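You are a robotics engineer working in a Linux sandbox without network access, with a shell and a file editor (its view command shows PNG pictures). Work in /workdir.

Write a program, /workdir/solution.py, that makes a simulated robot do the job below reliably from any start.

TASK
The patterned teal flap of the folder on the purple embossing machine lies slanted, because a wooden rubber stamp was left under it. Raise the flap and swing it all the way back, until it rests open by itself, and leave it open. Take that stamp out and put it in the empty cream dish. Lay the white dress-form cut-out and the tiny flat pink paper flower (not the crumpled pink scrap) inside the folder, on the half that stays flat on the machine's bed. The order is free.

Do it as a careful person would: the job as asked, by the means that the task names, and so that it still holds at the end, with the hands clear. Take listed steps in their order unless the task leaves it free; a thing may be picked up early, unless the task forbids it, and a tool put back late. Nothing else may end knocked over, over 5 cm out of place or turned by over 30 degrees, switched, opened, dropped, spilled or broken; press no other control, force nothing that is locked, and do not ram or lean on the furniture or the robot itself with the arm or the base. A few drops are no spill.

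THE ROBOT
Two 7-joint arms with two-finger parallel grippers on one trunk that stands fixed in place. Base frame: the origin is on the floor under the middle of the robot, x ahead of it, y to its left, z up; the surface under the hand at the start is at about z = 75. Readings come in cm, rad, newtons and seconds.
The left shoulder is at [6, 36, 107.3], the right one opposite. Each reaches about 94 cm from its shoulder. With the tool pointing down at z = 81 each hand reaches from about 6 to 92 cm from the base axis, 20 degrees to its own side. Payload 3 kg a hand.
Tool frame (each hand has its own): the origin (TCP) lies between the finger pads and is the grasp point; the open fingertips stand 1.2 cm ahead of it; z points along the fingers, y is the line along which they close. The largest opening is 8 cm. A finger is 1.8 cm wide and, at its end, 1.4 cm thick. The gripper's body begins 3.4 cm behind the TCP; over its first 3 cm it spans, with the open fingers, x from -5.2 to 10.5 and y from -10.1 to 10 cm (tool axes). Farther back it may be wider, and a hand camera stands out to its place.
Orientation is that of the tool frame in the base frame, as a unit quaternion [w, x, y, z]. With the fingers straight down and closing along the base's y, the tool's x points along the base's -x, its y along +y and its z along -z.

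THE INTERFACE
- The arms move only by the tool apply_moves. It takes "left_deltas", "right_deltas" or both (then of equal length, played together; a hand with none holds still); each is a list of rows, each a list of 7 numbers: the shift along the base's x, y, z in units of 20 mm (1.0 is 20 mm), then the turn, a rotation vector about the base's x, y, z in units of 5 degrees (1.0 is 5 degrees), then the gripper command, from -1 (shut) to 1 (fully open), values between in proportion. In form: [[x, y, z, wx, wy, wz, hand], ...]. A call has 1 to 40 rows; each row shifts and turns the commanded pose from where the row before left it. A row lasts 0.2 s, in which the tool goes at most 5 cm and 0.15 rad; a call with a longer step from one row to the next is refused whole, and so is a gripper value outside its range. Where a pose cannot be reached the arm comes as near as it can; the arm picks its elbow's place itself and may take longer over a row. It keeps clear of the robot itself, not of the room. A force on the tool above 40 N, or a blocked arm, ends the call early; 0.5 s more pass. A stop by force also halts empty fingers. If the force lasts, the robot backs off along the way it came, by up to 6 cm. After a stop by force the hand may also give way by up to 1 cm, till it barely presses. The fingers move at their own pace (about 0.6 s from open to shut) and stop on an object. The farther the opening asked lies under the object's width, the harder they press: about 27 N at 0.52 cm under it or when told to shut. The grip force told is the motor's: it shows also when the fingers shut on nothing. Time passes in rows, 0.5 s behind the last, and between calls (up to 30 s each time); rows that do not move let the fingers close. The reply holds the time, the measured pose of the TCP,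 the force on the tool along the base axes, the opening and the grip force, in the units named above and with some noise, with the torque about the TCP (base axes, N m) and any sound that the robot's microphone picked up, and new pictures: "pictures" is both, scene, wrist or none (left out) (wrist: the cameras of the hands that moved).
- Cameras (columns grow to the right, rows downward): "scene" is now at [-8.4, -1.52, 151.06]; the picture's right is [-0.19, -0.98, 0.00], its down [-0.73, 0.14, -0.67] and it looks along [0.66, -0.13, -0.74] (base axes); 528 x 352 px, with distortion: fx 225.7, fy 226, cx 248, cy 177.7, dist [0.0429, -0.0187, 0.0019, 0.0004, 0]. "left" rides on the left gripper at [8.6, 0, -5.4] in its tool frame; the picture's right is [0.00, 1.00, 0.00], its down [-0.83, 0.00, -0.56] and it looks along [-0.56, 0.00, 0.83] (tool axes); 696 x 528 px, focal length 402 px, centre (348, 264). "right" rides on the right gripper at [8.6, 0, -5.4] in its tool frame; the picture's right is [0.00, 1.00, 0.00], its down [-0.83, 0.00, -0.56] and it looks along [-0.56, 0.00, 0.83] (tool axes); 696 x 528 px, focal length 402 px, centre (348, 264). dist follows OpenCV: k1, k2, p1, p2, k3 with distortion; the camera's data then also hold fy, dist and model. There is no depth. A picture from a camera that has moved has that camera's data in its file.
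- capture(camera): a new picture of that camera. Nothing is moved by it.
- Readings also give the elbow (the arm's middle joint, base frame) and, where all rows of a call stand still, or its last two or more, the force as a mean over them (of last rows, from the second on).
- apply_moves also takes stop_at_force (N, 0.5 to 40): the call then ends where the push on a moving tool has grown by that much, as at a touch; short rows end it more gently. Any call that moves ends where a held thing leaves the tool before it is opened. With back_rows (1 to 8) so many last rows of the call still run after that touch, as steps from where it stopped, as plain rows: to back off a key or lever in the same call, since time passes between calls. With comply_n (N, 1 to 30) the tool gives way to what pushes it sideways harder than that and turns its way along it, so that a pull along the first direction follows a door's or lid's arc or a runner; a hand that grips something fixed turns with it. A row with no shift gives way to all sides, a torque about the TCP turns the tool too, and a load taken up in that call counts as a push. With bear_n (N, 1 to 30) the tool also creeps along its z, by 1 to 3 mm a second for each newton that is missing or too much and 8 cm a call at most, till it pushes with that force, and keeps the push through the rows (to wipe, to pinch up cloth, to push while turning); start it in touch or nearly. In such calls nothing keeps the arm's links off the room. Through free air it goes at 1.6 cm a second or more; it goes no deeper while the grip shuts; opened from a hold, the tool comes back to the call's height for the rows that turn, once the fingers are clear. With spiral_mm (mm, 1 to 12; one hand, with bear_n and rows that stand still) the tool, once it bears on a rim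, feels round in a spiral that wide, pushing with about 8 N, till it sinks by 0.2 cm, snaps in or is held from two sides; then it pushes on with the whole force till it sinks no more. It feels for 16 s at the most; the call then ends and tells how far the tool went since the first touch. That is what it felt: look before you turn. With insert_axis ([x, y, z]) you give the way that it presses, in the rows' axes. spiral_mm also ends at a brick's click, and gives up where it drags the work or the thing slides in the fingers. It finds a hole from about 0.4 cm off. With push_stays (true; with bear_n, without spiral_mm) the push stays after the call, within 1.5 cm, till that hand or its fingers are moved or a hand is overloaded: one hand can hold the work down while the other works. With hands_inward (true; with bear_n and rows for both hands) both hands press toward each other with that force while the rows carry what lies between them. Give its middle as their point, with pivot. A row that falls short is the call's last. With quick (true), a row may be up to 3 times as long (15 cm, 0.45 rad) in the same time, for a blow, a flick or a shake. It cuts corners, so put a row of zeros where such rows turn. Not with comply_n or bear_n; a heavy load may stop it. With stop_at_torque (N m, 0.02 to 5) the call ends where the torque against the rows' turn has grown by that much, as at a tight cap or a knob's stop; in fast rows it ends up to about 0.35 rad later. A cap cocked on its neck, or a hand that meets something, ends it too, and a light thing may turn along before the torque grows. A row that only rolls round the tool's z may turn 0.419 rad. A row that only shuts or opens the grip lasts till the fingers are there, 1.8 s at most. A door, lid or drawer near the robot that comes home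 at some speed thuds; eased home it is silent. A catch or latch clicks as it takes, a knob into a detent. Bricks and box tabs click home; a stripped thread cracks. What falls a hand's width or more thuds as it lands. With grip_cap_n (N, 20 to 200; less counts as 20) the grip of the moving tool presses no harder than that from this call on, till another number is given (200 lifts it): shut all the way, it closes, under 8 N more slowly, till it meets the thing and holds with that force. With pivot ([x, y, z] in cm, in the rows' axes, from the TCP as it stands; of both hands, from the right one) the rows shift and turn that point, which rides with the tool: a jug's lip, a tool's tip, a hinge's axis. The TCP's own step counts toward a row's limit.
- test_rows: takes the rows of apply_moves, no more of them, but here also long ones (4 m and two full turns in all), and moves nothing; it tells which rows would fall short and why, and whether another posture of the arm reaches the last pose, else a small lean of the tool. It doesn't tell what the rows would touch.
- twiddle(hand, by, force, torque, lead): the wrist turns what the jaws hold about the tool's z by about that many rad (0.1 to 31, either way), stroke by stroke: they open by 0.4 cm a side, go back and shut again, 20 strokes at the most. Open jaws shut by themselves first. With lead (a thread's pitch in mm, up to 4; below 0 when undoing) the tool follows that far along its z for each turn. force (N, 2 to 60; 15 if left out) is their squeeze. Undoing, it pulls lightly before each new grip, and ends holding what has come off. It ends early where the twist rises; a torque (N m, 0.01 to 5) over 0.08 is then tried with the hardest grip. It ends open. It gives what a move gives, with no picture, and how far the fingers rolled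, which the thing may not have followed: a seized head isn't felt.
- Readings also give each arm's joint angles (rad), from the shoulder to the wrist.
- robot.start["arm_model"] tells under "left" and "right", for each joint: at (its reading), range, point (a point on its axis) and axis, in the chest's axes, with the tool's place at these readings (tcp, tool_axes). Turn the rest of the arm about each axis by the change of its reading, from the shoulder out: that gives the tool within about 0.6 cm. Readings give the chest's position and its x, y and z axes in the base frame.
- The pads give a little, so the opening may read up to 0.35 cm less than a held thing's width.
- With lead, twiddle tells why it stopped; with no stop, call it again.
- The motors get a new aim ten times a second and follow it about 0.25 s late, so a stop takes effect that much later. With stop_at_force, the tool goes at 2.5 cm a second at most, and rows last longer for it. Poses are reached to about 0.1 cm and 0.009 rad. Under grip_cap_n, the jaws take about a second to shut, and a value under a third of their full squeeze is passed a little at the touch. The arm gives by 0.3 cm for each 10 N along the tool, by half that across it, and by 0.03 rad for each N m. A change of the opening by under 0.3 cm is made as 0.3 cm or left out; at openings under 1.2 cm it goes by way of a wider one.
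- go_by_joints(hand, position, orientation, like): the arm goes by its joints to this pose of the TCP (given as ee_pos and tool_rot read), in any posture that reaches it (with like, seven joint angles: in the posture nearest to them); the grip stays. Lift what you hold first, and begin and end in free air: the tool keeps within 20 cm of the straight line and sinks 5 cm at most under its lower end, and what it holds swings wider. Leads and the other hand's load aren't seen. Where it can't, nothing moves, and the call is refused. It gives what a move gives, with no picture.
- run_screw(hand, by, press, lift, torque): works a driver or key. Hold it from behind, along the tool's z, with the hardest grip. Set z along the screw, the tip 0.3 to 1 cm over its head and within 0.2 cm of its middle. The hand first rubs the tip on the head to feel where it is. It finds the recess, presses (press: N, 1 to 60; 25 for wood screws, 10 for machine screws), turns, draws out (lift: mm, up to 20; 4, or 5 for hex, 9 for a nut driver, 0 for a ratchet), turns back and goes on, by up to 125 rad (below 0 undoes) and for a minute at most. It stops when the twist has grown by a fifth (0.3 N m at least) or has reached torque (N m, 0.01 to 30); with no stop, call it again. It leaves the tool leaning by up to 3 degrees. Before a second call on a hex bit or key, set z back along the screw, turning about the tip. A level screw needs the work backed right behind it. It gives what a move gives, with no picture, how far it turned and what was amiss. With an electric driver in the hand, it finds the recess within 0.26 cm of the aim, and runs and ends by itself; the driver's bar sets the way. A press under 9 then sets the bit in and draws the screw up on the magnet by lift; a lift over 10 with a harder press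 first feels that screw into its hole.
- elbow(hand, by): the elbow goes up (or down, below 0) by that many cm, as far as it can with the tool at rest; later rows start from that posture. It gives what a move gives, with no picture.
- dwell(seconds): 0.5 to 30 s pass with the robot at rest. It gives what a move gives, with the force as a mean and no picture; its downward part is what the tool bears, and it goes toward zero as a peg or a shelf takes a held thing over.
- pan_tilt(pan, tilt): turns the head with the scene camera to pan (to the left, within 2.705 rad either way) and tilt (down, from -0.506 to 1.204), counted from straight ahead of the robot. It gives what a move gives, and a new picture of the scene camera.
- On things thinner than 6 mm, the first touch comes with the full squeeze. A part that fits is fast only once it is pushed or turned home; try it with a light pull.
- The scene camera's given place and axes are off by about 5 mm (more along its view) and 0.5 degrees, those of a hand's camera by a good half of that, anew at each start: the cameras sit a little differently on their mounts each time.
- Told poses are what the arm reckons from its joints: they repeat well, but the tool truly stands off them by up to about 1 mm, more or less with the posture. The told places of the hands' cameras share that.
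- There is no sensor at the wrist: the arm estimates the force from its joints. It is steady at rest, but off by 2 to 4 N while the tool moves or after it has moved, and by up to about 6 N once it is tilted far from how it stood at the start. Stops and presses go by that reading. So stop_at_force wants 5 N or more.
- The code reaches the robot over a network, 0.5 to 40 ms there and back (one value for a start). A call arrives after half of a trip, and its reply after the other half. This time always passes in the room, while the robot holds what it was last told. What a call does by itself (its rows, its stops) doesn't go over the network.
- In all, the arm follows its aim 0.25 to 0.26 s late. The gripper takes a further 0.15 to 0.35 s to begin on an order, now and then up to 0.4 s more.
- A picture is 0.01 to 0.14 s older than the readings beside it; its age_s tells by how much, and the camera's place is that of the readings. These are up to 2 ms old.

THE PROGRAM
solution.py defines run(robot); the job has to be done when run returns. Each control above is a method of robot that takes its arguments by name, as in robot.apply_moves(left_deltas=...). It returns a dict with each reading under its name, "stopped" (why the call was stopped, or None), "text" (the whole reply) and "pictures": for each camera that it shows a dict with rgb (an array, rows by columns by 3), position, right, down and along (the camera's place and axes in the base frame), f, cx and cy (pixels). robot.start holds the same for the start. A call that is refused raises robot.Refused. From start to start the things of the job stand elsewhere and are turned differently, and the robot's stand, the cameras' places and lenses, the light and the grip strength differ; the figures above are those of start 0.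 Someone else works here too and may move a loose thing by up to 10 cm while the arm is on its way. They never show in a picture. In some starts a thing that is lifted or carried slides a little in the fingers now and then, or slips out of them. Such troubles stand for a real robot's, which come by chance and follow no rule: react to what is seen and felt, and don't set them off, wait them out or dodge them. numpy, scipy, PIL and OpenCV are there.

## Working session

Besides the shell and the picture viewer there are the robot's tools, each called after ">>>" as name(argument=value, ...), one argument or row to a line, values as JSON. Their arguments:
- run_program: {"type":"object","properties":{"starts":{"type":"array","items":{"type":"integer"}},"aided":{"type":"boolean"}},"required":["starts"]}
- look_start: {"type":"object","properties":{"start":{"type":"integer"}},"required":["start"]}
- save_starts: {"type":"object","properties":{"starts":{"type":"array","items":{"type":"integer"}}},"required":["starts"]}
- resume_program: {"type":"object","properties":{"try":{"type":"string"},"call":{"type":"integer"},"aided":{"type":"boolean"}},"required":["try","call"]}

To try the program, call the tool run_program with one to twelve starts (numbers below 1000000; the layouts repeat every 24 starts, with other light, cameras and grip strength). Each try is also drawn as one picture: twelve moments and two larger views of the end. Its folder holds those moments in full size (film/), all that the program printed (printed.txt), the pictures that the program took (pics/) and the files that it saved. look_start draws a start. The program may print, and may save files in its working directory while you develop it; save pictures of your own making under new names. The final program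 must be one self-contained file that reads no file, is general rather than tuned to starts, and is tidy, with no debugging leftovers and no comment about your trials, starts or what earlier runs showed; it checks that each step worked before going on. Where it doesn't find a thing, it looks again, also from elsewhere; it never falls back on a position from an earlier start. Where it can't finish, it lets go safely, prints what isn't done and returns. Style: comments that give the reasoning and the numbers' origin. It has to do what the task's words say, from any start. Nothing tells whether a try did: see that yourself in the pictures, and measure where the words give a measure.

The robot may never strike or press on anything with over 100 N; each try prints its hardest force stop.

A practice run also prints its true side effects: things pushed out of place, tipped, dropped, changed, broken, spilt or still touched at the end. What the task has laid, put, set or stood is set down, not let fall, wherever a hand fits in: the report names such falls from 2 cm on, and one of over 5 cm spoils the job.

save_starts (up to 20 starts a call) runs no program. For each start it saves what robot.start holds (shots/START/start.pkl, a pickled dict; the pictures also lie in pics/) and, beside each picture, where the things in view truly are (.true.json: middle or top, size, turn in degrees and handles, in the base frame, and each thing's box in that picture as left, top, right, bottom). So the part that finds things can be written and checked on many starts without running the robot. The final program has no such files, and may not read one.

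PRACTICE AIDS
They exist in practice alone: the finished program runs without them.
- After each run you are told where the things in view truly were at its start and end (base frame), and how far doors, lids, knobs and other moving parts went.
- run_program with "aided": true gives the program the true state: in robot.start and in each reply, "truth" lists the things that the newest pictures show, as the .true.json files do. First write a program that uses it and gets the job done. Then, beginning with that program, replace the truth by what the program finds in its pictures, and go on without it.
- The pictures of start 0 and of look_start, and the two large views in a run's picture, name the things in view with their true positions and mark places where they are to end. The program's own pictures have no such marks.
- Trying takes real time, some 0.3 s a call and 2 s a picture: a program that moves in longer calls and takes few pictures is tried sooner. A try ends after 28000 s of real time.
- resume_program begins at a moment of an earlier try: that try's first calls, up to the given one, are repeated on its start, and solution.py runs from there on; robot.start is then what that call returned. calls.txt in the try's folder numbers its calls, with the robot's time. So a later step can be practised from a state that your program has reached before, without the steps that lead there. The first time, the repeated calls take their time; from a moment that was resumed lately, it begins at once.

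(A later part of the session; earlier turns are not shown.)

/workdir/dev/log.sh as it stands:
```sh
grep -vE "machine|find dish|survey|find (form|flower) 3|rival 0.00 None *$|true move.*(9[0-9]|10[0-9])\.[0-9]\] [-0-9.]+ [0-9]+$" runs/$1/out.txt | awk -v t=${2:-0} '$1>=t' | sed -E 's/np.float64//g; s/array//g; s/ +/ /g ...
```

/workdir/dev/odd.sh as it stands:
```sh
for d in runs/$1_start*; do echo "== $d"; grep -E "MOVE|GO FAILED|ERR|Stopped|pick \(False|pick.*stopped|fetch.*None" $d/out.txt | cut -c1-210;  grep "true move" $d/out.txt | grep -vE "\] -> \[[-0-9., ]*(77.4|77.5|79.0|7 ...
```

>>> run_program(
  starts=[31,27,55,24,25,32,37,38,41,44,45,47],
  aided=true,
)

```text
start 31: the program ran to its end; ended at 273 s after 105 calls; force stops 0; side effects: none; picture: runs/018_start31/film.png
truly, at the start (base frame, cm): embossing folder lid middle [81.1, -12.2, 81.4], turned to 20.5 degrees (shut 0.0, open 150.0); rubber stamp middle [80.9, -15.5, 80.2], turned -90.0 degrees; dish top [75.3, 3.6, 75.7], turned 93.0 degrees; chipboard dress form middle [56.8, -15.0, 75.2], turned -90.0 degrees; embossing folder top [80.9, -12.5, 78.9], turned -90.0 degrees; paper flower middle [56.0, -7.0, 75.3], turned -90.0 degrees; bead tub middle [58.0, 4.0, 77.8], turned -90.0 degrees; punch lever middle [66.8, -32.5, 80.6], turned to -0.0 degrees (shut 0.0, open 20.0); circle punch middle [63.5, -34.5, 77.5], turned -90.0 degrees; card strip middle [60.5, -23.5, 75.0], turned -86.0 degrees; bead dish middle [75.3, 3.6, 76.6], turned 93.0 degrees; card kit pack middle [66.2, -47.9, 75.6], turned -109.0 degrees; paper pad middle [61.4, -50.4, 75.2], turned -109.0 degrees; cream rosette middle [73.6, -47.7, 76.7]
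truly, at the end (base frame, cm): embossing folder lid middle [81.1, -0.1, 82.4], turned to 150.0 degrees (shut 0.0, open 150.0); rubber stamp middle [75.1, 3.4, 77.4], turned -133.0 degrees; dish top [75.3, 3.6, 75.7], turned 93.0 degrees; chipboard dress form middle [79.0, -15.2, 79.0], turned -90.0 degrees; embossing folder top [80.9, -12.5, 78.9], turned -90.0 degrees; paper flower middle [76.8, -10.3, 79.1], turned -69.0 degrees; punch lever middle [66.8, -32.5, 80.6], turned to -0.0 degrees (shut 0.0, open 20.0); card strip middle [60.5, -23.5, 75.0], turned -86.0 degrees; circle punch middle [63.5, -34.5, 77.5], turned -90.0 degrees; paper pad middle [61.4, -50.4, 75.2], turned -109.0 degrees; card blank middle [40.0, -55.0, 75.0], turned -90.0 degrees; bead tub middle [58.0, 4.0, 77.8], turned -90.0 degrees; card kit pack middle [66.2, -47.9, 75.6], turned -109.0 degrees; cream rosette middle [73.6, -47.7, 76.7]; crumpled paper scrap middle [80.4, -28.8, 76.0]
truly, parts that move: embossing folder lid turns from 0 (shut) to 150 (open) degrees: 20.5 at the start, 20.5 to 150 on the way, 150 at the end; punch lever turns from 0 (shut) to 20 (open) degrees: -0 at the start, -0 to -0 on the way, -0 at the end; embosser bed slides from 0 (shut) to 228 (open) mm: -0 at the start, -0 to -0 on the way, 0 at the end; embosser crank turns from 0 (shut) to 360 (open) degrees: -0 at the start, -0 to -0 on the way, 0 at the end; punch ram slides from 0 (shut) to 16 (open) mm: -0 at the start, -0 to -0 on the way, -0 at the end; embosser roller turns from 0 (shut) to 360 (open) degrees: -0 at the start, -0 to -0 on the way, 0 at the end
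Done: the flap lies open, the stamp is in the dish, the form and the flower are in the folder.

start 27: the program ran to its end; ended at 272 s after 108 calls; force stops 0; side effects: none; picture: runs/018_start27/film.png
truly, at the start (base frame, cm): embossing folder lid middle [86.1, -12.2, 81.4], turned to 20.5 degrees (shut 0.0, open 150.0); rubber stamp middle [85.9, -15.5, 80.2], turned -90.0 degrees; dish top [78.1, 3.6, 75.7], turned -176.0 degrees; chipboard dress form middle [61.8, -15.0, 75.2], turned -90.0 degrees; embossing folder top [85.9, -12.5, 78.9], turned -90.0 degrees; paper flower middle [61.0, -7.0, 75.3], turned -90.0 degrees; bead tub middle [63.0, 4.0, 77.8], turned -90.0 degrees; punch lever middle [71.8, -32.5, 80.6], turned to -0.0 degrees (shut 0.0, open 20.0); card strip middle [65.5, -23.5, 75.0], turned -86.0 degrees; circle punch middle [68.5, -34.5, 77.5], turned -90.0 degrees; bead dish middle [78.1, 3.6, 76.6], turned -176.0 degrees; paper pad middle [66.4, -50.4, 75.2], turned -109.0 degrees; card kit pack middle [71.2, -47.9, 75.6], turned -109.0 degrees; card blank middle [45.0, -55.0, 75.0], turned -90.0 degrees
truly, at the end (base frame, cm): embossing folder lid middle [86.1, -0.1, 82.4], turned to 150.0 degrees (shut 0.0, open 150.0); rubber stamp middle [78.1, 3.5, 77.4], turned -121.0 degrees; dish top [78.1, 3.6, 75.7], turned -176.0 degrees; chipboard dress form middle [83.7, -15.5, 79.0], turned -90.0 degrees; embossing folder top [85.9, -12.5, 78.9], turned -90.0 degrees; paper flower middle [82.0, -10.4, 79.1], turned -65.0 degrees; punch lever middle [71.8, -32.5, 80.6], turned to -0.0 degrees (shut 0.0, open 20.0); card strip middle [65.5, -23.5, 75.0], turned -86.0 degrees; punch ram middle [71.5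, -32.5, 78.6], slid to -0.0 (shut 0.0, open 1.6); circle punch middle [68.5, -34.5, 77.5], turned -90.0 degrees; card blank middle [45.0, -55.0, 75.0], turned -90.0 degrees; paper pad middle [66.4, -50.4, 75.2], turned -109.0 degrees; bead tub middle [63.0, 4.0, 77.8], turned -90.0 degrees; card kit pack middle [71.2, -47.9, 75.6], turned -109.0 degrees
truly, parts that move: embossing folder lid turns from 0 (shut) to 150 (open) degrees: 20.5 at the start, 20.5 to 150 on the way, 150 at the end; punch lever turns from 0 (shut) to 20 (open) degrees: -0 at the start, -0 to -0 on the way, -0 at the end; embosser bed slides from 0 (shut) to 228 (open) mm: -0 at the start, -0 to -0 on the way, 0 at the end; embosser crank turns from 0 (shut) to 360 (open) degrees: -0 at the start, -0 to -0 on the way, 0 at the end; embosser roller turns from 0 (shut) to 360 (open) degrees: -0 at the start, -0 to -0 on the way, 0 at the end; punch ram slides from 0 (shut) to 16 (open) mm: -0 at the start, -0 to -0 on the way, -0 at the end
Done: the flap lies open, the stamp is in the dish, the form and the flower are in the folder.

start 55: the program ran to its end; ended at 269 s after 106 calls; force stops 0; side effects: none; picture: runs/018_start55/film.png
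truly, at the start (base frame, cm): embossing folder lid middle [81.1, -12.2, 81.4], turned to 20.5 degrees (shut 0.0, open 150.0); rubber stamp middle [80.9, -15.5, 80.2], turned -90.0 degrees; dish top [75.3, 3.6, 75.7], turned 93.0 degrees; chipboard dress form middle [56.8, -15.0, 75.2], turned -90.0 degrees; embossing folder top [80.9, -12.5, 78.9], turned -90.0 degrees; paper flower middle [56.0, -7.0, 75.3], turned -90.0 degrees; bead tub middle [58.0, 4.0, 77.8], turned -90.0 degrees; bead dish middle [75.3, 3.6, 76.6], turned 93.0 degrees; punch lever middle [66.8, -32.5, 80.6], turned to -0.0 degrees (shut 0.0, open 20.0); card strip middle [60.5, -23.5, 75.0], turned -86.0 degrees; circle punch middle [63.5, -34.5, 77.5], turned -90.0 degrees; embosser bed middle [81.1, -12.5, 78.5], slid to -0.0 (shut 0.0, open 22.8)
truly, at the end (base frame, cm): embossing folder lid middle [81.1, -0.1, 82.4], turned to 150.0 degrees (shut 0.0, open 150.0); rubber stamp middle [75.3, 3.5, 77.4], turned -136.0 degrees; dish top [75.3, 3.6, 75.7], turned 92.0 degrees; chipboard dress form middle [79.1, -15.5, 79.0], turned -90.0 degrees; embossing folder top [80.9, -12.5, 78.9], turned -90.0 degrees; paper flower middle [77.1, -10.4, 79.1], turned -65.0 degrees; punch lever middle [66.8, -32.5, 80.6], turned to -0.0 degrees (shut 0.0, open 20.0); card strip middle [60.5, -23.5, 75.0], turned -86.0 degrees; circle punch middle [63.5, -34.5, 77.5], turned -90.0 degrees; paper pad middle [61.4, -50.4, 75.2], turned -109.0 degrees; card blank middle [40.0, -55.0, 75.0], turned -90.0 degrees; bead tub middle [58.0, 4.0, 77.8], turned -90.0 degrees; card kit pack middle [66.2, -47.9, 75.6], turned -109.0 degrees; cream rosette middle [73.6, -47.7, 76.7]; crumpled paper scrap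 middle [80.4, -28.8, 76.0]
truly, parts that move: embossing folder lid turns from 0 (shut) to 150 (open) degrees: 20.5 at the start, 20.5 to 150 on the way, 150 at the end; punch lever turns from 0 (shut) to 20 (open) degrees: -0 at the start, -0 to -0 on the way, -0 at the end; embosser bed slides from 0 (shut) to 228 (open) mm: -0 at the start, -0 to -0 on the way, 0 at the end; embosser crank turns from 0 (shut) to 360 (open) degrees: -0 at the start, -0 to -0 on the way, 0 at the end; embosser roller turns from 0 (shut) to 360 (open) degrees: -0 at the start, -0 to -0 on the way, 0 at the end; punch ram slides from 0 (shut) to 16 (open) mm: -0 at the start, -0 to -0 on the way, -0 at the end
Done: the flap lies open, the stamp is in the dish, the form and the flower are in the folder.

start 24: the program ran to its end; ended at 273 s after 105 calls; force stops 0; side effects: none; picture: runs/018_start24/film.png
truly, at the start (base frame, cm): embossing folder lid middle [81.1, -7.2, 81.4], turned to 20.5 degrees (shut 0.0, open 150.0); rubber stamp middle [80.9, -10.5, 80.2], turned -90.0 degrees; dish top [71.0, 9.7, 75.7], turned -19.0 degrees; chipboard dress form middle [56.8, -10.0, 75.2], turned -90.0 degrees; embossing folder top [80.9, -7.5, 78.9], turned -90.0 degrees; paper flower middle [56.0, -2.0, 75.3], turned -90.0 degrees; bead tub middle [58.0, 9.0, 77.8], turned -90.0 degrees; punch lever middle [66.8, -27.5, 80.6], turned to -0.0 degrees (shut 0.0, open 20.0); bead dish middle [71.0, 9.7, 76.6], turned -19.0 degrees; circle punch middle [63.5, -29.5, 77.5], turned -90.0 degrees; card strip middle [60.5, -18.5, 75.0], turned -86.0 degrees; card kit pack middle [66.2, -42.9, 75.6], turned -110.0 degrees; paper pad middle [61.4, -45.4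, 75.2], turned -110.0 degrees; cream rosette middle [73.6, -42.7, 76.7]; card blank middle [40.0, -50.0, 75.0], turned -90.0 degrees; crumpled paper scrap middle [80.4, -23.8, 76.0]
truly, at the end (base frame, cm): embossing folder lid middle [81.1, 4.9, 82.4], turned to 150.0 degrees (shut 0.0, open 150.0); rubber stamp middle [70.8, 9.6, 77.5], turned -104.0 degrees; dish top [71.0, 9.7, 75.7], turned -19.0 degrees; chipboard dress form middle [79.1, -10.5, 79.0], turned -91.0 degrees; embossing folder top [80.9, -7.5, 78.9], turned -90.0 degrees; paper flower middle [77.0, -5.5, 79.1], turned -68.0 degrees; punch lever middle [66.8, -27.5, 80.6], turned to -0.0 degrees (shut 0.0, open 20.0); circle punch middle [63.5, -29.5, 77.5], turned -90.0 degrees; card strip middle [60.5, -18.5, 75.0], turned -86.0 degrees; card blank middle [40.0, -50.0, 75.0], turned -90.0 degrees; bead tub middle [58.0, 9.0, 77.8], turned -90.0 degrees; paper pad middle [61.4, -45.4, 75.2], turned -110.0 degrees; card kit pack middle [66.2, -42.9, 75.6], turned -110.0 degrees; cream rosette middle [73.6, -42.7, 76.7]; bead dish middle [71.0, 9.7, 76.6], turned -19.0 degrees; blush rosette middle [77.2, -46.0, 78.6]
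truly, parts that move: embossing folder lid turns from 0 (shut) to 150 (open) degrees: 20.5 at the start, 20.5 to 150 on the way, 150 at the end; punch lever turns from 0 (shut) to 20 (open) degrees: -0 at the start, -0 to -0 on the way, -0 at the end; embosser bed slides from 0 (shut) to 228 (open) mm: -0 at the start, -0 to -0 on the way, 0 at the end; embosser crank turns from 0 (shut) to 360 (open) degrees: -0 at the start, -0 to -0 on the way, 0 at the end; embosser roller turns from 0 (shut) to 360 (open) degrees: -0 at the start, -0 to -0 on the way, 0 at the end; punch ram slides from 0 (shut) to 16 (open) mm: -0 at the start, -0 to -0 on the way, -0 at the end
Done: the flap lies open, the stamp is in the dish, the form and the flower are in the folder.

start 25: the program ran to its end; ended at 283 s after 105 calls; force stops 0; side effects: none; picture: runs/018_start25/film.png
truly, at the start (base frame, cm): embossing folder lid middle [76.1, -2.2, 81.4], turned to 20.5 degrees (shut 0.0, open 150.0); rubber stamp middle [75.9, -5.5, 80.2], turned -90.0 degrees; dish top [62.8, 16.0, 75.7], turned -83.0 degrees; chipboard dress form middle [51.8, -5.0, 75.2], turned -90.0 degrees; embossing folder top [75.9, -2.5, 78.9], turned -90.0 degrees; paper flower middle [51.0, 3.0, 75.3], turned -90.0 degrees; punch lever middle [61.8, -22.5, 80.6], turned to -0.0 degrees (shut 0.0, open 20.0); bead tub middle [53.0, 14.0, 77.8], turned -90.0 degrees; bead dish middle [62.8, 16.0, 76.6], turned -83.0 degrees; circle punch middle [58.5, -24.5, 77.5], turned -90.0 degrees; card strip middle [55.5, -13.5, 75.0], turned -86.0 degrees; card kit pack middle [61.2, -37.9, 75.6], turned -110.0 degrees; paper pad middle [56.4, -40.4, 75.2], turned -110.0 degrees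; cream rosette middle [68.6, -37.7, 76.7]; crumpled paper scrap middle [75.4, -18.8, 76.0]; blush rosette middle [72.2, -41.0, 78.6]
truly, at the end (base frame, cm): embossing folder lid middle [76.1, 9.9, 82.4], turned to 150.0 degrees (shut 0.0, open 150.0); rubber stamp middle [62.7, 15.8, 77.4], turned -120.0 degrees; dish top [62.8, 16.0, 75.7], turned -83.0 degrees; chipboard dress form middle [73.9, -5.3, 79.0], turned -90.0 degrees; embossing folder top [75.9, -2.5, 78.9], turned -90.0 degrees; paper flower middle [71.9, -0.3, 79.1], turned -64.0 degrees; punch lever middle [61.8, -22.5, 80.6], turned to -0.0 degrees (shut 0.0, open 20.0); punch ram middle [61.5, -22.5, 78.6], slid to -0.0 (shut 0.0, open 1.6); bead tub middle [53.0, 14.0, 77.8], turned -90.0 degrees; paper pad middle [56.4, -40.4, 75.2], turned -110.0 degrees; circle punch middle [58.5, -24.5, 77.5], turned -90.0 degrees; card kit pack middle [61.2, -37.9, 75.6], turned -110.0 degrees; card blank middle [35.0, -45.0, 75.0], turned -90.0 degrees; card strip middle [55.5, -13.5, 75.0], turned -86.0 degrees; bead dish middle [62.8, 16.0, 76.6], turned -83.0 degrees; cream rosette middle [68.6, -37.7, 76.7]
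truly, parts that move: embossing folder lid turns from 0 (shut) to 150 (open) degrees: 20.5 at the start, 20.5 to 150 on the way, 150 at the end; punch lever turns from 0 (shut) to 20 (open) degrees: -0 at the start, -0 to -0 on the way, -0 at the end; embosser bed slides from 0 (shut) to 228 (open) mm: -0 at the start, -0 to -0 on the way, 0 at the end; embosser crank turns from 0 (shut) to 360 (open) degrees: -0 at the start, -0 to -0 on the way, 0 at the end; punch ram slides from 0 (shut) to 16 (open) mm: -0 at the start, -0 to -0 on the way, -0 at the end; embosser roller turns from 0 (shut) to 360 (open) degrees: -0 at the start, -0 to -0 on the way, 0 at the end
Done: the flap lies open, the stamp is in the dish, the form and the flower are in the folder.

start 32: the program ran to its end; ended at 265 s after 103 calls; force stops 0; side effects: none; picture: runs/018_start32/film.png
truly, at the start (base frame, cm): embossing folder lid middle [81.1, 7.8, 81.4], turned to 20.5 degrees (shut 0.0, open 150.0); rubber stamp middle [80.9, 4.5, 80.2], turned -90.0 degrees; dish top [65.3, 13.8, 75.7], turned 173.0 degrees; chipboard dress form middle [56.8, 5.0, 75.2], turned -90.0 degrees; embossing folder top [80.9, 7.5, 78.9], turned -90.0 degrees; paper flower middle [56.0, 13.0, 75.3], turned -90.0 degrees; punch lever middle [66.8, -12.5, 80.6], turned to -0.0 degrees (shut 0.0, open 20.0); punch ram middle [66.5, -12.5, 78.6], slid to -0.0 (shut 0.0, open 1.6); circle punch middle [63.5, -14.5, 77.5], turned -90.0 degrees; bead tub middle [58.0, 24.0, 77.8], turned -90.0 degrees; card strip middle [60.5, -3.5, 75.0], turned -86.0 degrees; card kit pack middle [66.2, -27.9, 75.6], turned -110.0 degrees; paper pad middle [61.4, -30.4, 75.2], turned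 -110.0 degrees; cream rosette middle [73.6, -27.7, 76.7]; blush rosette middle [77.2, -31.0, 78.6]; crumpled paper scrap middle [80.4, -8.8, 76.0]
truly, at the end (base frame, cm): embossing folder lid middle [81.1, 19.9, 82.4], turned to 150.0 degrees (shut 0.0, open 150.0); rubber stamp middle [65.2, 13.6, 77.4], turned -91.0 degrees; dish top [65.3, 13.8, 75.7], turned 173.0 degrees; chipboard dress form middle [78.6, 4.7, 79.0], turned -89.0 degrees; embossing folder top [80.9, 7.5, 78.9], turned -90.0 degrees; paper flower middle [77.5, 9.2, 79.1], turned -177.0 degrees; bead tub middle [58.0, 24.0, 77.8], turned -90.0 degrees; card blank middle [40.0, -35.0, 75.0], turned -90.0 degrees; paper pad middle [61.4, -30.4, 75.2], turned -110.0 degrees; card kit pack middle [66.2, -27.9, 75.6], turned -110.0 degrees; punch lever middle [66.8, -12.5, 80.6], turned to -0.0 degrees (shut 0.0, open 20.0); punch ram middle [66.5, -12.5, 78.6], slid to -0.0 (shut 0.0, open 1.6); bead dish middle [65.3, 13.8, 76.6], turned 173.0 degrees; circle punch middle [63.5, -14.5, 77.5], turned -90.0 degrees; cream rosette middle [73.6, -27.7, 76.7]; blush rosette middle [77.2, -31.0, 78.6]
truly, parts that move: embossing folder lid turns from 0 (shut) to 150 (open) degrees: 20.5 at the start, 20.5 to 150 on the way, 150 at the end; punch lever turns from 0 (shut) to 20 (open) degrees: -0 at the start, -0 to -0 on the way, -0 at the end; punch ram slides from 0 (shut) to 16 (open) mm: -0 at the start, -0 to -0 on the way, -0 at the end; embosser bed slides from 0 (shut) to 228 (open) mm: -0 at the start, -0 to -0 on the way, 0 at the end; embosser crank turns from 0 (shut) to 360 (open) degrees: -0 at the start, -0 to -0 on the way, 0 at the end; embosser roller turns from 0 (shut) to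 360 (open) degrees: -0 at the start, -0 to -0 on the way, 0 at the end
Done: the flap lies open, the stamp is in the dish, the form and the flower are in the folder.

start 37: the program ran to its end; ended at 387 s after 150 calls; force stops 0; side effects: flower pink is still touched; picture: runs/018_start37/film.png
truly, at the start (base frame, cm): embossing folder lid middle [76.1, -7.2, 81.4], turned to 20.5 degrees (shut 0.0, open 150.0); rubber stamp middle [75.9, -10.5, 80.2], turned -90.0 degrees; dish top [65.2, 10.0, 75.7], turned -82.0 degrees; chipboard dress form middle [51.8, -10.0, 75.2], turned -90.0 degrees; embossing folder top [75.9, -7.5, 78.9], turned -90.0 degrees; paper flower middle [51.0, -2.0, 75.3], turned -90.0 degrees; punch lever middle [61.8, -27.5, 80.6], turned to -0.0 degrees (shut 0.0, open 20.0); card strip middle [55.5, -18.5, 75.0], turned -86.0 degrees; circle punch middle [58.5, -29.5, 77.5], turned -90.0 degrees; bead tub middle [53.0, 9.0, 77.8], turned -90.0 degrees; card kit pack middle [61.2, -42.9, 75.6], turned -109.0 degrees; paper pad middle [56.4, -45.4, 75.2], turned -109.0 degrees; bead dish middle [65.2, 10.0, 76.6], turned -82.0 degrees; cream rosette middle [68.6, -42.7, 76.7]; card blank middle [35.0, -50.0, 75.0], turned -90.0 degrees; crumpled paper scrap middle [75.4, -23.8, 76.0]
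truly, at the end (base frame, cm): embossing folder lid middle [76.1, 4.9, 82.4], turned to 150.0 degrees (shut 0.0, open 150.0); rubber stamp middle [65.1, 9.9, 77.4], turned -105.0 degrees; dish top [65.2, 10.0, 75.7], turned -82.0 degrees; chipboard dress form middle [74.1, -10.4, 79.0], turned -90.0 degrees; embossing folder top [75.9, -7.5, 78.9], turned -90.0 degrees; paper flower middle [48.8, -32.8, 102.1], turned 135.0 degrees; punch lever middle [61.8, -27.5, 80.6], turned to -0.0 degrees (shut 0.0, open 20.0); circle punch middle [58.5, -29.5, 77.5], turned -90.0 degrees; card strip middle [55.5, -18.5, 75.0], turned -86.0 degrees; paper pad middle [56.4, -45.4, 75.2], turned -109.0 degrees; card kit pack middle [61.2, -42.9, 75.6], turned -109.0 degrees; bead tub middle [53.0, 9.0, 77.8], turned -90.0 degrees; card blank middle [35.0, -50.0, 75.0], turned -90.0 degrees; cream rosette middle [68.6, -42.7, 76.7]; bead dish middle [65.2, 10.0, 76.6], turned -82.0 degrees; blush rosette middle [72.2, -46.0, 78.6]
truly, parts that move: embossing folder lid turns from 0 (shut) to 150 (open) degrees: 20.5 at the start, 20.5 to 150 on the way, 150 at the end; punch lever turns from 0 (shut) to 20 (open) degrees: -0 at the start, -0 to -0 on the way, -0 at the end; embosser bed slides from 0 (shut) to 228 (open) mm: -0 at the start, -0 to -0 on the way, 0 at the end; embosser crank turns from 0 (shut) to 360 (open) degrees: -0 at the start, -0 to -0 on the way, 0 at the end; punch ram slides from 0 (shut) to 16 (open) mm: -0 at the start, -0 to -0 on the way, -0 at the end; embosser roller turns from 0 (shut) to 360 (open) degrees: -0 at the start, -0 to -0 on the way, 0 at the end
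Stopped, because the flower is not to be seen. Not done, or not confirmed: lay the flower.

start 38: the program ran to its end; ended at 277 s after 106 calls; force stops 0; side effects: none; picture: runs/018_start38/film.png
truly, at the start (base frame, cm): embossing folder lid middle [81.1, -2.2, 81.4], turned to 20.5 degrees (shut 0.0, open 150.0); rubber stamp middle [80.9, -5.5, 80.2], turned -90.0 degrees; dish top [70.6, 14.9, 75.7], turned 25.0 degrees; chipboard dress form middle [56.8, -5.0, 75.2], turned -90.0 degrees; embossing folder top [80.9, -2.5, 78.9], turned -90.0 degrees; paper flower middle [56.0, 3.0, 75.3], turned -90.0 degrees; punch lever middle [66.8, -22.5, 80.6], turned to -0.0 degrees (shut 0.0, open 20.0); bead tub middle [58.0, 14.0, 77.8], turned -90.0 degrees; circle punch middle [63.5, -24.5, 77.5], turned -90.0 degrees; card strip middle [60.5, -13.5, 75.0], turned -86.0 degrees; bead dish middle [70.6, 14.9, 76.6], turned 25.0 degrees; embosser crank middle [93.5, -15.2, 87.7], turned to -0.0 degrees (shut 0.0, open 360.0); crumpled paper scrap middle [80.4, -18.8, 76.0]; card kit pack middle [66.2, -37.9, 75.6], turned -110.0 degrees; embosser bed middle [81.1, -2.5, 78.5], slid to -0.0 (shut 0.0, open 22.8); cream rosette middle [73.6, -37.7, 76.7]
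truly, at the end (base frame, cm): embossing folder lid middle [81.1, 9.9, 82.4], turned to 150.0 degrees (shut 0.0, open 150.0); rubber stamp middle [70.6, 14.9, 77.4], turned -129.0 degrees; dish top [70.6, 14.9, 75.7], turned 25.0 degrees; chipboard dress form middle [79.1, -5.4, 79.0], turned -90.0 degrees; embossing folder top [80.9, -2.5, 78.9], turned -90.0 degrees; paper flower middle [77.1, -0.5, 79.1], turned -68.0 degrees; punch lever middle [66.8, -22.5, 80.6], turned to -0.0 degrees (shut 0.0, open 20.0); card blank middle [40.0, -45.0, 75.0], turned -90.0 degrees; bead tub middle [58.0, 14.0, 77.8], turned -90.0 degrees; punch ram middle [66.5, -22.5, 78.6], slid to -0.0 (shut 0.0, open 1.6); paper pad middle [61.4, -40.4, 75.2], turned -110.0 degrees; circle punch middle [63.5, -24.5, 77.5], turned -90.0 degrees; card kit pack middle [66.2, -37.9, 75.6], turned -110.0 degrees; card strip middle [60.5, -13.5, 75.0], turned -86.0 degrees; cream rosette middle [73.6, -37.7, 76.7]; bead dish middle [70.6, 14.9, 76.6], turned 25.0 degrees
truly, parts that move: embossing folder lid turns from 0 (shut) to 150 (open) degrees: 20.5 at the start, 20.5 to 150 on the way, 150 at the end; punch lever turns from 0 (shut) to 20 (open) degrees: -0 at the start, -0 to -0 on the way, -0 at the end; embosser crank turns from 0 (shut) to 360 (open) degrees: -0 at the start, -0 to 0.1 on the way, 0.1 at the end; embosser bed slides from 0 (shut) to 228 (open) mm: -0 at the start, -0 to -0 on the way, 0 at the end; punch ram slides from 0 (shut) to 16 (open) mm: -0 at the start, -0 to -0 on the way, -0 at the end; embosser roller turns from 0 (shut) to 360 (open) degrees: -0 at the start, -0 to -0 on the way, 0 at the end
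Done: the flap lies open, the stamp is in the dish, the form and the flower are in the folder.

start 41: the program ran to its end; ended at 296 s after 108 calls; force stops 0; side effects: none; picture: runs/018_start41/film.png
truly, at the start (base frame, cm): embossing folder lid middle [81.1, -2.2, 81.4], turned to 20.5 degrees (shut 0.0, open 150.0); rubber stamp middle [80.9, -5.5, 80.2], turned -90.0 degrees; dish top [73.8, 14.5, 75.7], turned -164.0 degrees; chipboard dress form middle [56.8, -5.0, 75.2], turned -90.0 degrees; embossing folder top [80.9, -2.5, 78.9], turned -90.0 degrees; paper flower middle [56.0, 3.0, 75.3], turned -90.0 degrees; punch lever middle [66.8, -22.5, 80.6], turned to -0.0 degrees (shut 0.0, open 20.0); circle punch middle [63.5, -24.5, 77.5], turned -90.0 degrees; card strip middle [60.5, -13.5, 75.0], turned -86.0 degrees; bead tub middle [58.0, 14.0, 77.8], turned -90.0 degrees; bead dish middle [73.8, 14.5, 76.6], turned -164.0 degrees; embosser crank middle [93.5, -15.2, 87.7], turned to -0.0 degrees (shut 0.0, open 360.0); crumpled paper scrap middle [80.4, -18.8, 76.0]; card kit pack middle [66.2, -37.9, 75.6], turned -110.0 degrees; cream rosette middle [73.6, -37.7, 76.7]; paper pad middle [61.4, -40.4, 75.2], turned -110.0 degrees
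truly, at the end (base frame, cm): embossing folder lid middle [81.1, 9.9, 82.4], turned to 150.0 degrees (shut 0.0, open 150.0); rubber stamp middle [73.8, 14.3, 77.4], turned -121.0 degrees; dish top [73.8, 14.5, 75.7], turned -164.0 degrees; chipboard dress form middle [79.2, -5.4, 79.0], turned -91.0 degrees; embossing folder top [80.9, -2.5, 78.9], turned -90.0 degrees; paper flower middle [76.9, -0.2, 79.1], turned -69.0 degrees; punch lever middle [66.8, -22.5, 80.6], turned to -0.0 degrees (shut 0.0, open 20.0); card blank middle [40.0, -45.0, 75.0], turned -90.0 degrees; bead tub middle [58.0, 14.0, 77.8], turned -90.0 degrees; punch ram middle [66.5, -22.5, 78.6], slid to -0.0 (shut 0.0, open 1.6); paper pad middle [61.4, -40.4, 75.2], turned -110.0 degrees; circle punch middle [63.5, -24.5, 77.5], turned -90.0 degrees; card kit pack middle [66.2, -37.9, 75.6], turned -110.0 degrees; card strip middle [60.5, -13.5, 75.0], turned -86.0 degrees; cream rosette middle [73.6, -37.7, 76.7]; blush rosette middle [77.2, -41.0, 78.6]
truly, parts that move: embossing folder lid turns from 0 (shut) to 150 (open) degrees: 20.5 at the start, 20.5 to 150 on the way, 150 at the end; punch lever turns from 0 (shut) to 20 (open) degrees: -0 at the start, -0 to -0 on the way, -0 at the end; embosser crank turns from 0 (shut) to 360 (open) degrees: -0 at the start, -0 to 0.1 on the way, 0.1 at the end; embosser bed slides from 0 (shut) to 228 (open) mm: -0 at the start, -0 to -0 on the way, 0 at the end; punch ram slides from 0 (shut) to 16 (open) mm: -0 at the start, -0 to -0 on the way, -0 at the end; embosser roller turns from 0 (shut) to 360 (open) degrees: -0 at the start, -0 to -0 on the way, 0 at the end
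Done: the flap lies open, the stamp is in the dish, the form and the flower are in the folder.

start 44: the program ran to its end; ended at 296 s after 109 calls; force stops 0; side effects: none; picture: runs/018_start44/film.png
truly, at the start (base frame, cm): embossing folder lid middle [76.1, 2.8, 81.4], turned to 20.5 degrees (shut 0.0, open 150.0); rubber stamp middle [75.9, -0.5, 80.2], turned -90.0 degrees; dish top [66.8, 19.9, 75.7], turned -88.0 degrees; chipboard dress form middle [51.8, 0.0, 75.2], turned -90.0 degrees; embossing folder top [75.9, 2.5, 78.9], turned -90.0 degrees; paper flower middle [51.0, 8.0, 75.3], turned -90.0 degrees; punch lever middle [61.8, -17.5, 80.6], turned to -0.0 degrees (shut 0.0, open 20.0); circle punch middle [58.5, -19.5, 77.5], turned -90.0 degrees; card kit pack middle [61.2, -32.9, 75.6], turned -110.0 degrees; cream rosette middle [68.6, -32.7, 76.7]; blush rosette middle [72.2, -36.0, 78.6]; paper pad middle [56.4, -35.4, 75.2], turned -110.0 degrees; pearl paint cap middle [78.2, -40.8, 83.2], turned 10.0 degrees; pearl paint cap middle [76.3, -42.8, 83.2], turned -30.0 degrees; card strip middle [55.5, -8.5, 75.0], turned -86.0 degrees; powder jar lid middle [72.8, -37.0, 77.6], turned -90.0 degrees
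truly, at the end (base frame, cm): embossing folder lid middle [76.1, 14.9, 82.4], turned to 150.0 degrees (shut 0.0, open 150.0); rubber stamp middle [66.7, 19.8, 77.4], turned -120.0 degrees; dish top [66.8, 19.9, 75.7], turned -88.0 degrees; chipboard dress form middle [73.8, -0.2, 79.0], turned -90.0 degrees; embossing folder top [75.9, 2.5, 78.9], turned -90.0 degrees; paper flower middle [72.0, 4.8, 79.1], turned -69.0 degrees; bead tub middle [53.0, 19.0, 77.8], turned -90.0 degrees; punch lever middle [61.8, -17.5, 80.6], turned to -0.0 degrees (shut 0.0, open 20.0); paper pad middle [56.4, -35.4, 75.2], turned -110.0 degrees; punch ram middle [61.5, -17.5, 78.6], slid to -0.0 (shut 0.0, open 1.6); card kit pack middle [61.2, -32.9, 75.6], turned -110.0 degrees; card blank middle [35.0, -40.0, 75.0], turned -90.0 degrees; circle punch middle [58.5, -19.5, 77.5], turned -90.0 degrees; cream rosette middle [68.6, -32.7, 76.7]; bead dish middle [66.8, 19.9, 76.6], turned -88.0 degrees; blush rosette middle [72.2, -36.0, 78.6]
truly, parts that move: embossing folder lid turns from 0 (shut) to 150 (open) degrees: 20.5 at the start, 20.5 to 150 on the way, 150 at the end; punch lever turns from 0 (shut) to 20 (open) degrees: -0 at the start, -0 to -0 on the way, -0 at the end; embosser bed slides from 0 (shut) to 228 (open) mm: -0 at the start, -0 to -0 on the way, 0 at the end; punch ram slides from 0 (shut) to 16 (open) mm: -0 at the start, -0 to -0 on the way, -0 at the end; embosser crank turns from 0 (shut) to 360 (open) degrees: -0 at the start, -0 to -0 on the way, 0 at the end; embosser roller turns from 0 (shut) to 360 (open) degrees: -0 at the start, -0 to -0 on the way, 0 at the end
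Done: the flap lies open, the stamp is in the dish, the form and the flower are in the folder.

start 45: the program ran to its end; ended at 272 s after 105 calls; force stops 0; side effects: none; picture: runs/018_start45/film.png
truly, at the start (base frame, cm): embossing folder lid middle [76.1, -2.2, 81.4], turned to 20.5 degrees (shut 0.0, open 150.0); rubber stamp middle [75.9, -5.5, 80.2], turned -90.0 degrees; dish top [62.6, 15.8, 75.7], turned 168.0 degrees; chipboard dress form middle [51.8, -5.0, 75.2], turned -90.0 degrees; embossing folder top [75.9, -2.5, 78.9], turned -90.0 degrees; paper flower middle [51.0, 3.0, 75.3], turned -90.0 degrees; bead tub middle [53.0, 14.0, 77.8], turned -90.0 degrees; bead dish middle [62.6, 15.8, 76.6], turned 168.0 degrees; punch lever middle [61.8, -22.5, 80.6], turned to -0.0 degrees (shut 0.0, open 20.0); circle punch middle [58.5, -24.5, 77.5], turned -90.0 degrees; card strip middle [55.5, -13.5, 75.0], turned -86.0 degrees; embosser bed middle [76.1, -2.5, 78.5], slid to -0.0 (shut 0.0, open 22.8)
truly, at the end (base frame, cm): embossing folder lid middle [76.1, 9.9, 82.4], turned to 150.0 degrees (shut 0.0, open 150.0); rubber stamp middle [62.5, 15.6, 77.4], turned -91.0 degrees; dish top [62.6, 15.8, 75.7], turned 168.0 degrees; chipboard dress form middle [74.2, -5.1, 79.0], turned -89.0 degrees; embossing folder top [75.9, -2.5, 78.9], turned -90.0 degrees; paper flower middle [72.0, -0.1, 79.1], turned -65.0 degrees; punch lever middle [61.8, -22.5, 80.6], turned to -0.0 degrees (shut 0.0, open 20.0); punch ram middle [61.5, -22.5, 78.6], slid to -0.0 (shut 0.0, open 1.6); bead tub middle [53.0, 14.0, 77.8], turned -90.0 degrees; paper pad middle [56.4, -40.4, 75.2], turned -110.0 degrees; circle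 punch middle [58.5, -24.5, 77.5], turned -90.0 degrees; card kit pack middle [61.2, -37.9, 75.6], turned -110.0 degrees; card blank middle [35.0, -45.0, 75.0], turned -90.0 degrees; card strip middle [55.5, -13.5, 75.0], turned -86.0 degrees; bead dish middle [62.6, 15.8, 76.6], turned 168.0 degrees; cream rosette middle [68.6, -37.7, 76.7]
truly, parts that move: embossing folder lid turns from 0 (shut) to 150 (open) degrees: 20.5 at the start, 20.5 to 150 on the way, 150 at the end; punch lever turns from 0 (shut) to 20 (open) degrees: -0 at the start, -0 to -0 on the way, -0 at the end; embosser bed slides from 0 (shut) to 228 (open) mm: -0 at the start, -0 to -0 on the way, 0 at the end; embosser crank turns from 0 (shut) to 360 (open) degrees: -0 at the start, -0 to -0 on the way, 0 at the end; punch ram slides from 0 (shut) to 16 (open) mm: -0 at the start, -0 to -0 on the way, -0 at the end; embosser roller turns from 0 (shut) to 360 (open) degrees: -0 at the start, -0 to -0 on the way, 0 at the end
Done: the flap lies open, the stamp is in the dish, the form and the flower are in the folder.

start 47: the program ran to its end; ended at 255 s after 99 calls; force stops 0; side effects: chipboard dress form was let fall 4 cm into its place; picture: runs/018_start47/film.png
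truly, at the start (base frame, cm): embossing folder lid middle [76.1, -2.2, 81.4], turned to 20.5 degrees (shut 0.0, open 150.0); rubber stamp middle [75.9, -5.5, 80.2], turned -90.0 degrees; dish top [60.3, 4.1, 75.7], turned 90.0 degrees; chipboard dress form middle [51.8, -5.0, 75.2], turned -90.0 degrees; embossing folder top [75.9, -2.5, 78.9], turned -90.0 degrees; punch lever middle [61.8, -22.5, 80.6], turned to -0.0 degrees (shut 0.0, open 20.0); circle punch middle [58.5, -24.5, 77.5], turned -90.0 degrees; card strip middle [55.5, -13.5, 75.0], turned -86.0 degrees; embosser crank middle [88.5, -15.2, 87.7], turned to -0.0 degrees (shut 0.0, open 360.0); crumpled paper scrap middle [75.4, -18.8, 76.0]; bead tub middle [53.0, 14.0, 77.8], turned -90.0 degrees; embosser bed middle [76.1, -2.5, 78.5], slid to -0.0 (shut 0.0, open 22.8); cream rosette middle [68.6, -37.7, 76.7]; card kit pack middle [61.2, -37.9, 75.6], turned -110.0 degrees; blush rosette middle [72.2, -41.0, 78.6]; rinse glass middle [85.0, -23.0, 79.3], turned -90.0 degrees
truly, at the end (base frame, cm): embossing folder lid middle [76.1, 9.9, 82.4], turned to 150.0 degrees (shut 0.0, open 150.0); rubber stamp middle [60.3, 4.0, 77.4], turned -90.0 degrees; dish top [60.3, 4.1, 75.7], turned 91.0 degrees; chipboard dress form middle [63.7, -4.4, 75.2], turned -147.0 degrees; embossing folder top [75.9, -2.5, 78.9], turned -90.0 degrees; paper flower middle [51.0, 3.0, 75.3], turned -90.0 degrees; punch lever middle [61.8, -22.5, 80.6], turned to -0.0 degrees (shut 0.0, open 20.0); punch ram middle [61.5, -22.5, 78.6], slid to -0.0 (shut 0.0, open 1.6); bead tub middle [53.0, 14.0, 77.8], turned -90.0 degrees; circle punch middle [58.5, -24.5, 77.5], turned -90.0 degrees; paper pad middle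 [56.4, -40.4, 75.2], turned -110.0 degrees; card kit pack middle [61.2, -37.9, 75.6], turned -110.0 degrees; card blank middle [35.0, -45.0, 75.0], turned -90.0 degrees; card strip middle [55.5, -13.5, 75.0], turned -86.0 degrees; cream rosette middle [68.6, -37.7, 76.7]; blush rosette middle [72.2, -41.0, 78.6]
truly, parts that move: embossing folder lid turns from 0 (shut) to 150 (open) degrees: 20.5 at the start, 20.5 to 150 on the way, 150 at the end; punch lever turns from 0 (shut) to 20 (open) degrees: -0 at the start, -0 to -0 on the way, -0 at the end; embosser crank turns from 0 (shut) to 360 (open) degrees: -0 at the start, -0 to -0 on the way, 0 at the end; embosser bed slides from 0 (shut) to 228 (open) mm: -0 at the start, -0 to -0 on the way, 0 at the end; embosser roller turns from 0 (shut) to 360 (open) degrees: -0 at the start, -0 to -0 on the way, 0 at the end; punch ram slides from 0 (shut) to 16 (open) mm: -0 at the start, -0 to -0 on the way, -0 at the end
Stopped, because no hand gets at the form. Not done, or not confirmed: lay the flower; lay the dress form.
```

```bash
cd /workdir; bash dev/odd.sh 018 | cut -c1-170; echo; bash dev/log.sh 018_start37 170 40; echo; bash dev/log.sh 018_start47 140 40
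```

```text
== runs/018_start24
== runs/018_start25
== runs/018_start27
== runs/018_start31
== runs/018_start32
231   MOVE left stopped in row 11 (left hand): the held thing left the tool; the commanded pose is now the measured  off [-0.06 -0.03  0.07 -0.1   0.04  0.16]
== runs/018_start37
236   MOVE right stopped in row 3 (right hand): the held thing left the tool; the commanded pose is now the measured  off [-16.25   2.55   0.02 -19.5    0.11   0.04]
283 pick (False, 4.42, 0.0, None) cpu 0
330 pick (False, 4.42, 0.1, None) cpu 0
382 Stopped, because the flower is not to be seen. Not done, or not confirmed: lay the flower.
242    true move paper flower [51.0, -2.0, 75.3] -> [52.3, -1.6, 75.2] 144.0 180
288    true move paper flower [52.3, -1.6, 75.2] -> [51.1, -0.6, 75.2] 132.0 180
334    true move paper flower [51.1, -0.6, 75.2] -> [52.4, -16.9, 99.3] 105.0 118
337    true move paper flower [52.4, -16.9, 99.3] -> [56.4, -2.9, 99.2] 108.0 116
338    true move paper flower [56.4, -2.9, 99.2] -> [63.7, -10.0, 97.2] 103.0 122
357    true move paper flower [63.7, -10.0, 97.2] -> [68.2, -13.1, 94.4] 105.0 112
366    true move paper flower [68.2, -13.1, 94.4] -> [48.9, -32.8, 102.3] 136.0 136
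372    true move paper flower [48.9, -32.8, 102.3] -> [47.3, 0.9, 94.3] 106.0 114
376    true move paper flower [47.3, 0.9, 94.3] -> [47.4, -22.9, 94.3] 105.0 115
379    true move paper flower [47.4, -22.9, 94.3] -> [65.3, -25.0, 98.3] 106.0 114
382    true move paper flower [65.3, -25.0, 98.3] -> [55.6, -10.9, 90.3] 102.0 122
338   find flower 3 pic 29 fit 0.21 rival 0.00 None 
357   find flower 1 pic 30 fit 0.18 rival 0.00 None 
366   find flower 1 pic 31 fit 0.08 rival 0.00 None 
372   find flower 1 pic 32 fit 0.11 rival 0.00 None 
376   find flower 1 pic 33 fit 0.15 rival 0.00 None 
379   find flower 1 pic 34 fit 0.13 rival 0.00 None 
382   find flower 1 pic 35 fit 0.07 rival 0.00 None 
382   find flower 3 pic 35 fit 0.21 rival 0.00 None 
== runs/018_start38
== runs/018_start41
== runs/018_start44
== runs/018_start45
145   find stamp 3 pic 13 fit 0.30 rival 0.00 None 
199   find stamp 3 pic 17 fit 0.26 rival 0.00 None 
== runs/018_start47
177   MOVE right stopped in row 9 (right hand): the held thing left the tool; the commanded pose is now the measured  off [-6.5   0.06 -0.03 -0.07 -0.12  0.46]
222 pick (False, 6.48, 0.1, None) cpu 0
230 fetch ('form', 'folder', np.float64(150.0), None) cpu 1
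230 Stopped, because no hand gets at the form. Not done, or not confirmed: lay the flower; lay the dress form.
183    true move chipboard dress form [51.8, -5.0, 75.2] -> [63.7, -4.4, 75.2] -147.0 0
== runs/018_start55

175 touch right [52.39 -9.93 76.19] F [-0.7, -1.9, -0.1]
179 pick (True, 2.44, 18.5, None)
186 touch right [ 74.72 -10.34 80.14] F [0.6, -1.9, 2.5]
190 set_down (([ 74.65, -10.37, 80.1 , -0.19, 0. , 0. ]), 2.44)
195 true move chipboard dress form [51.8, -10.0, 75.2] -> [74.1, -10.4, 79.0] -90.0 0
199 find stamp 3 pic 17 fit 0.53 rival 0.16 (([65.12, 9.49, 76.2 ]), 76) [ 0.02 -0.41 0.5 ]
199 fetch ('flower', 'folder', (150.0), ('right', ([50.96, -2.15, 76.2 , 35. , 0. , 0. ]), 2.0))
221 find flower 1 pic 18 fit 0.50 rival 0.14 (([50.88, -2.03, 75. ]), 50) [-0.12 -0.03 0. ]
230 touch right [50.84 -2.03 76.21] F [1.5, -0.3, 1.4]
233 pick (True, 1.8, 18.5, None)
236 MOVE right stopped in row 3 (right hand): the held thing left the tool; the commanded pose is now the measured off [-16.25 2.55 0.02 -19.5 0.11 0.04]
242 true move paper flower [51.0, -2.0, 75.3] -> [52.3, -1.6, 75.2] 144.0 180
246 find stamp 3 pic 21 fit 0.53 rival 0.17 (([65.12, 9.49, 76.2 ]), 76) [ 0.02 -0.41 0.5 ]
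246 fetch ('flower', 'folder', (150.0), ('right', ([52.16, -1.91, 76.2 , 45. , 0. , 0. ]), 2.0))
268 find flower 1 pic 22 fit 0.50 rival 0.13 (([51.96, -1.83, 75. ]), 0) [-0.34 -0.23 0. ]
277 touch right [52.03 -1.85 76.21] F [1.3, -3.1, 0.3]
283 pick (False, 4.42, 0.0, None)
288 true move paper flower [52.3, -1.6, 75.2] -> [51.1, -0.6, 75.2] 132.0 180
292 find stamp 3 pic 25 fit 0.53 rival 0.15 (([65.12, 9.49, 76.2 ]), 76) [ 0.02 -0.41 0.5 ]
292 fetch ('flower', 'folder', (150.0), ('right', ([51.04, -0.91, 76.2 , 49. , 0. , 0. ]), 2.0))
314 find flower 1 pic 26 fit 0.51 rival 0.15 (([50.84, -0.75, 75. ]), 62) [-0.26 -0.15 0. ]
323 touch right [50.83 -0.79 76.2 ] F [2.4, -1.3, 2.0]
330 pick (False, 4.42, 0.1, None)
338 find stamp 3 pic 29 fit 0.54 rival 0.21 (([65.12, 9.49, 76.2 ]), 76) [ 0.02 -0.41 0.5 ]
382 Stopped, because the flower is not to be seen. Not done, or not confirmed: lay the flower.

159 find form 1 pic 14 fit 0.53 rival 0.16 (([52.35, -5.01, 75. ]), 0) [ 0.05 -0.01 0. ]
170 touch right [52.37 -4.96 76.24] F [-0.5, -1.3, -0.4]
173 pick (True, 2.49, 19.2, None)
177 MOVE right stopped in row 9 (right hand): the held thing left the tool; the commanded pose is now the measured off [-6.5 0.06 -0.03 -0.07 -0.12 0.46]
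183 true move chipboard dress form [51.8, -5.0, 75.2] -> [63.7, -4.4, 75.2] -147.0 0
187 find stamp 3 pic 17 fit 0.45 rival 0.17 (([60.27, 4.11, 76.2 ]), 92) [-0.03 0.11 0.4 ]
187 fetch ('form', 'folder', (150.0), ('right', ([ 64.16, -5.46, 76.14, -16. , -4.96, -17.3 ]), (2.57)))
210 find form 1 pic 18 fit 0.47 rival 0.15 (([64.03, -4.73, 75. ]), 304) [0.06 0.09 0. ]
217 touch right [64.22 -5.43 78.98] F [-2.8, -0.3, 2.0]
218 touch right [64.22 -5.43 78.97] F [-2.4, -3.1, 2.6]
221 touch right [64.22 -5.42 78.97] F [-3.9, -3.4, 2.0]
222 pick (False, 6.48, 0.1, None)
230 find stamp 3 pic 21 fit 0.44 rival 0.18 (([60.27, 4.11, 76.2 ]), 92) [-0.03 0.11 0.4 ]
230 fetch ('form', 'folder', (150.0), None)
230 Stopped, because no hand gets at the form. Not done, or not confirmed: lay the flower; lay the dress form.
```

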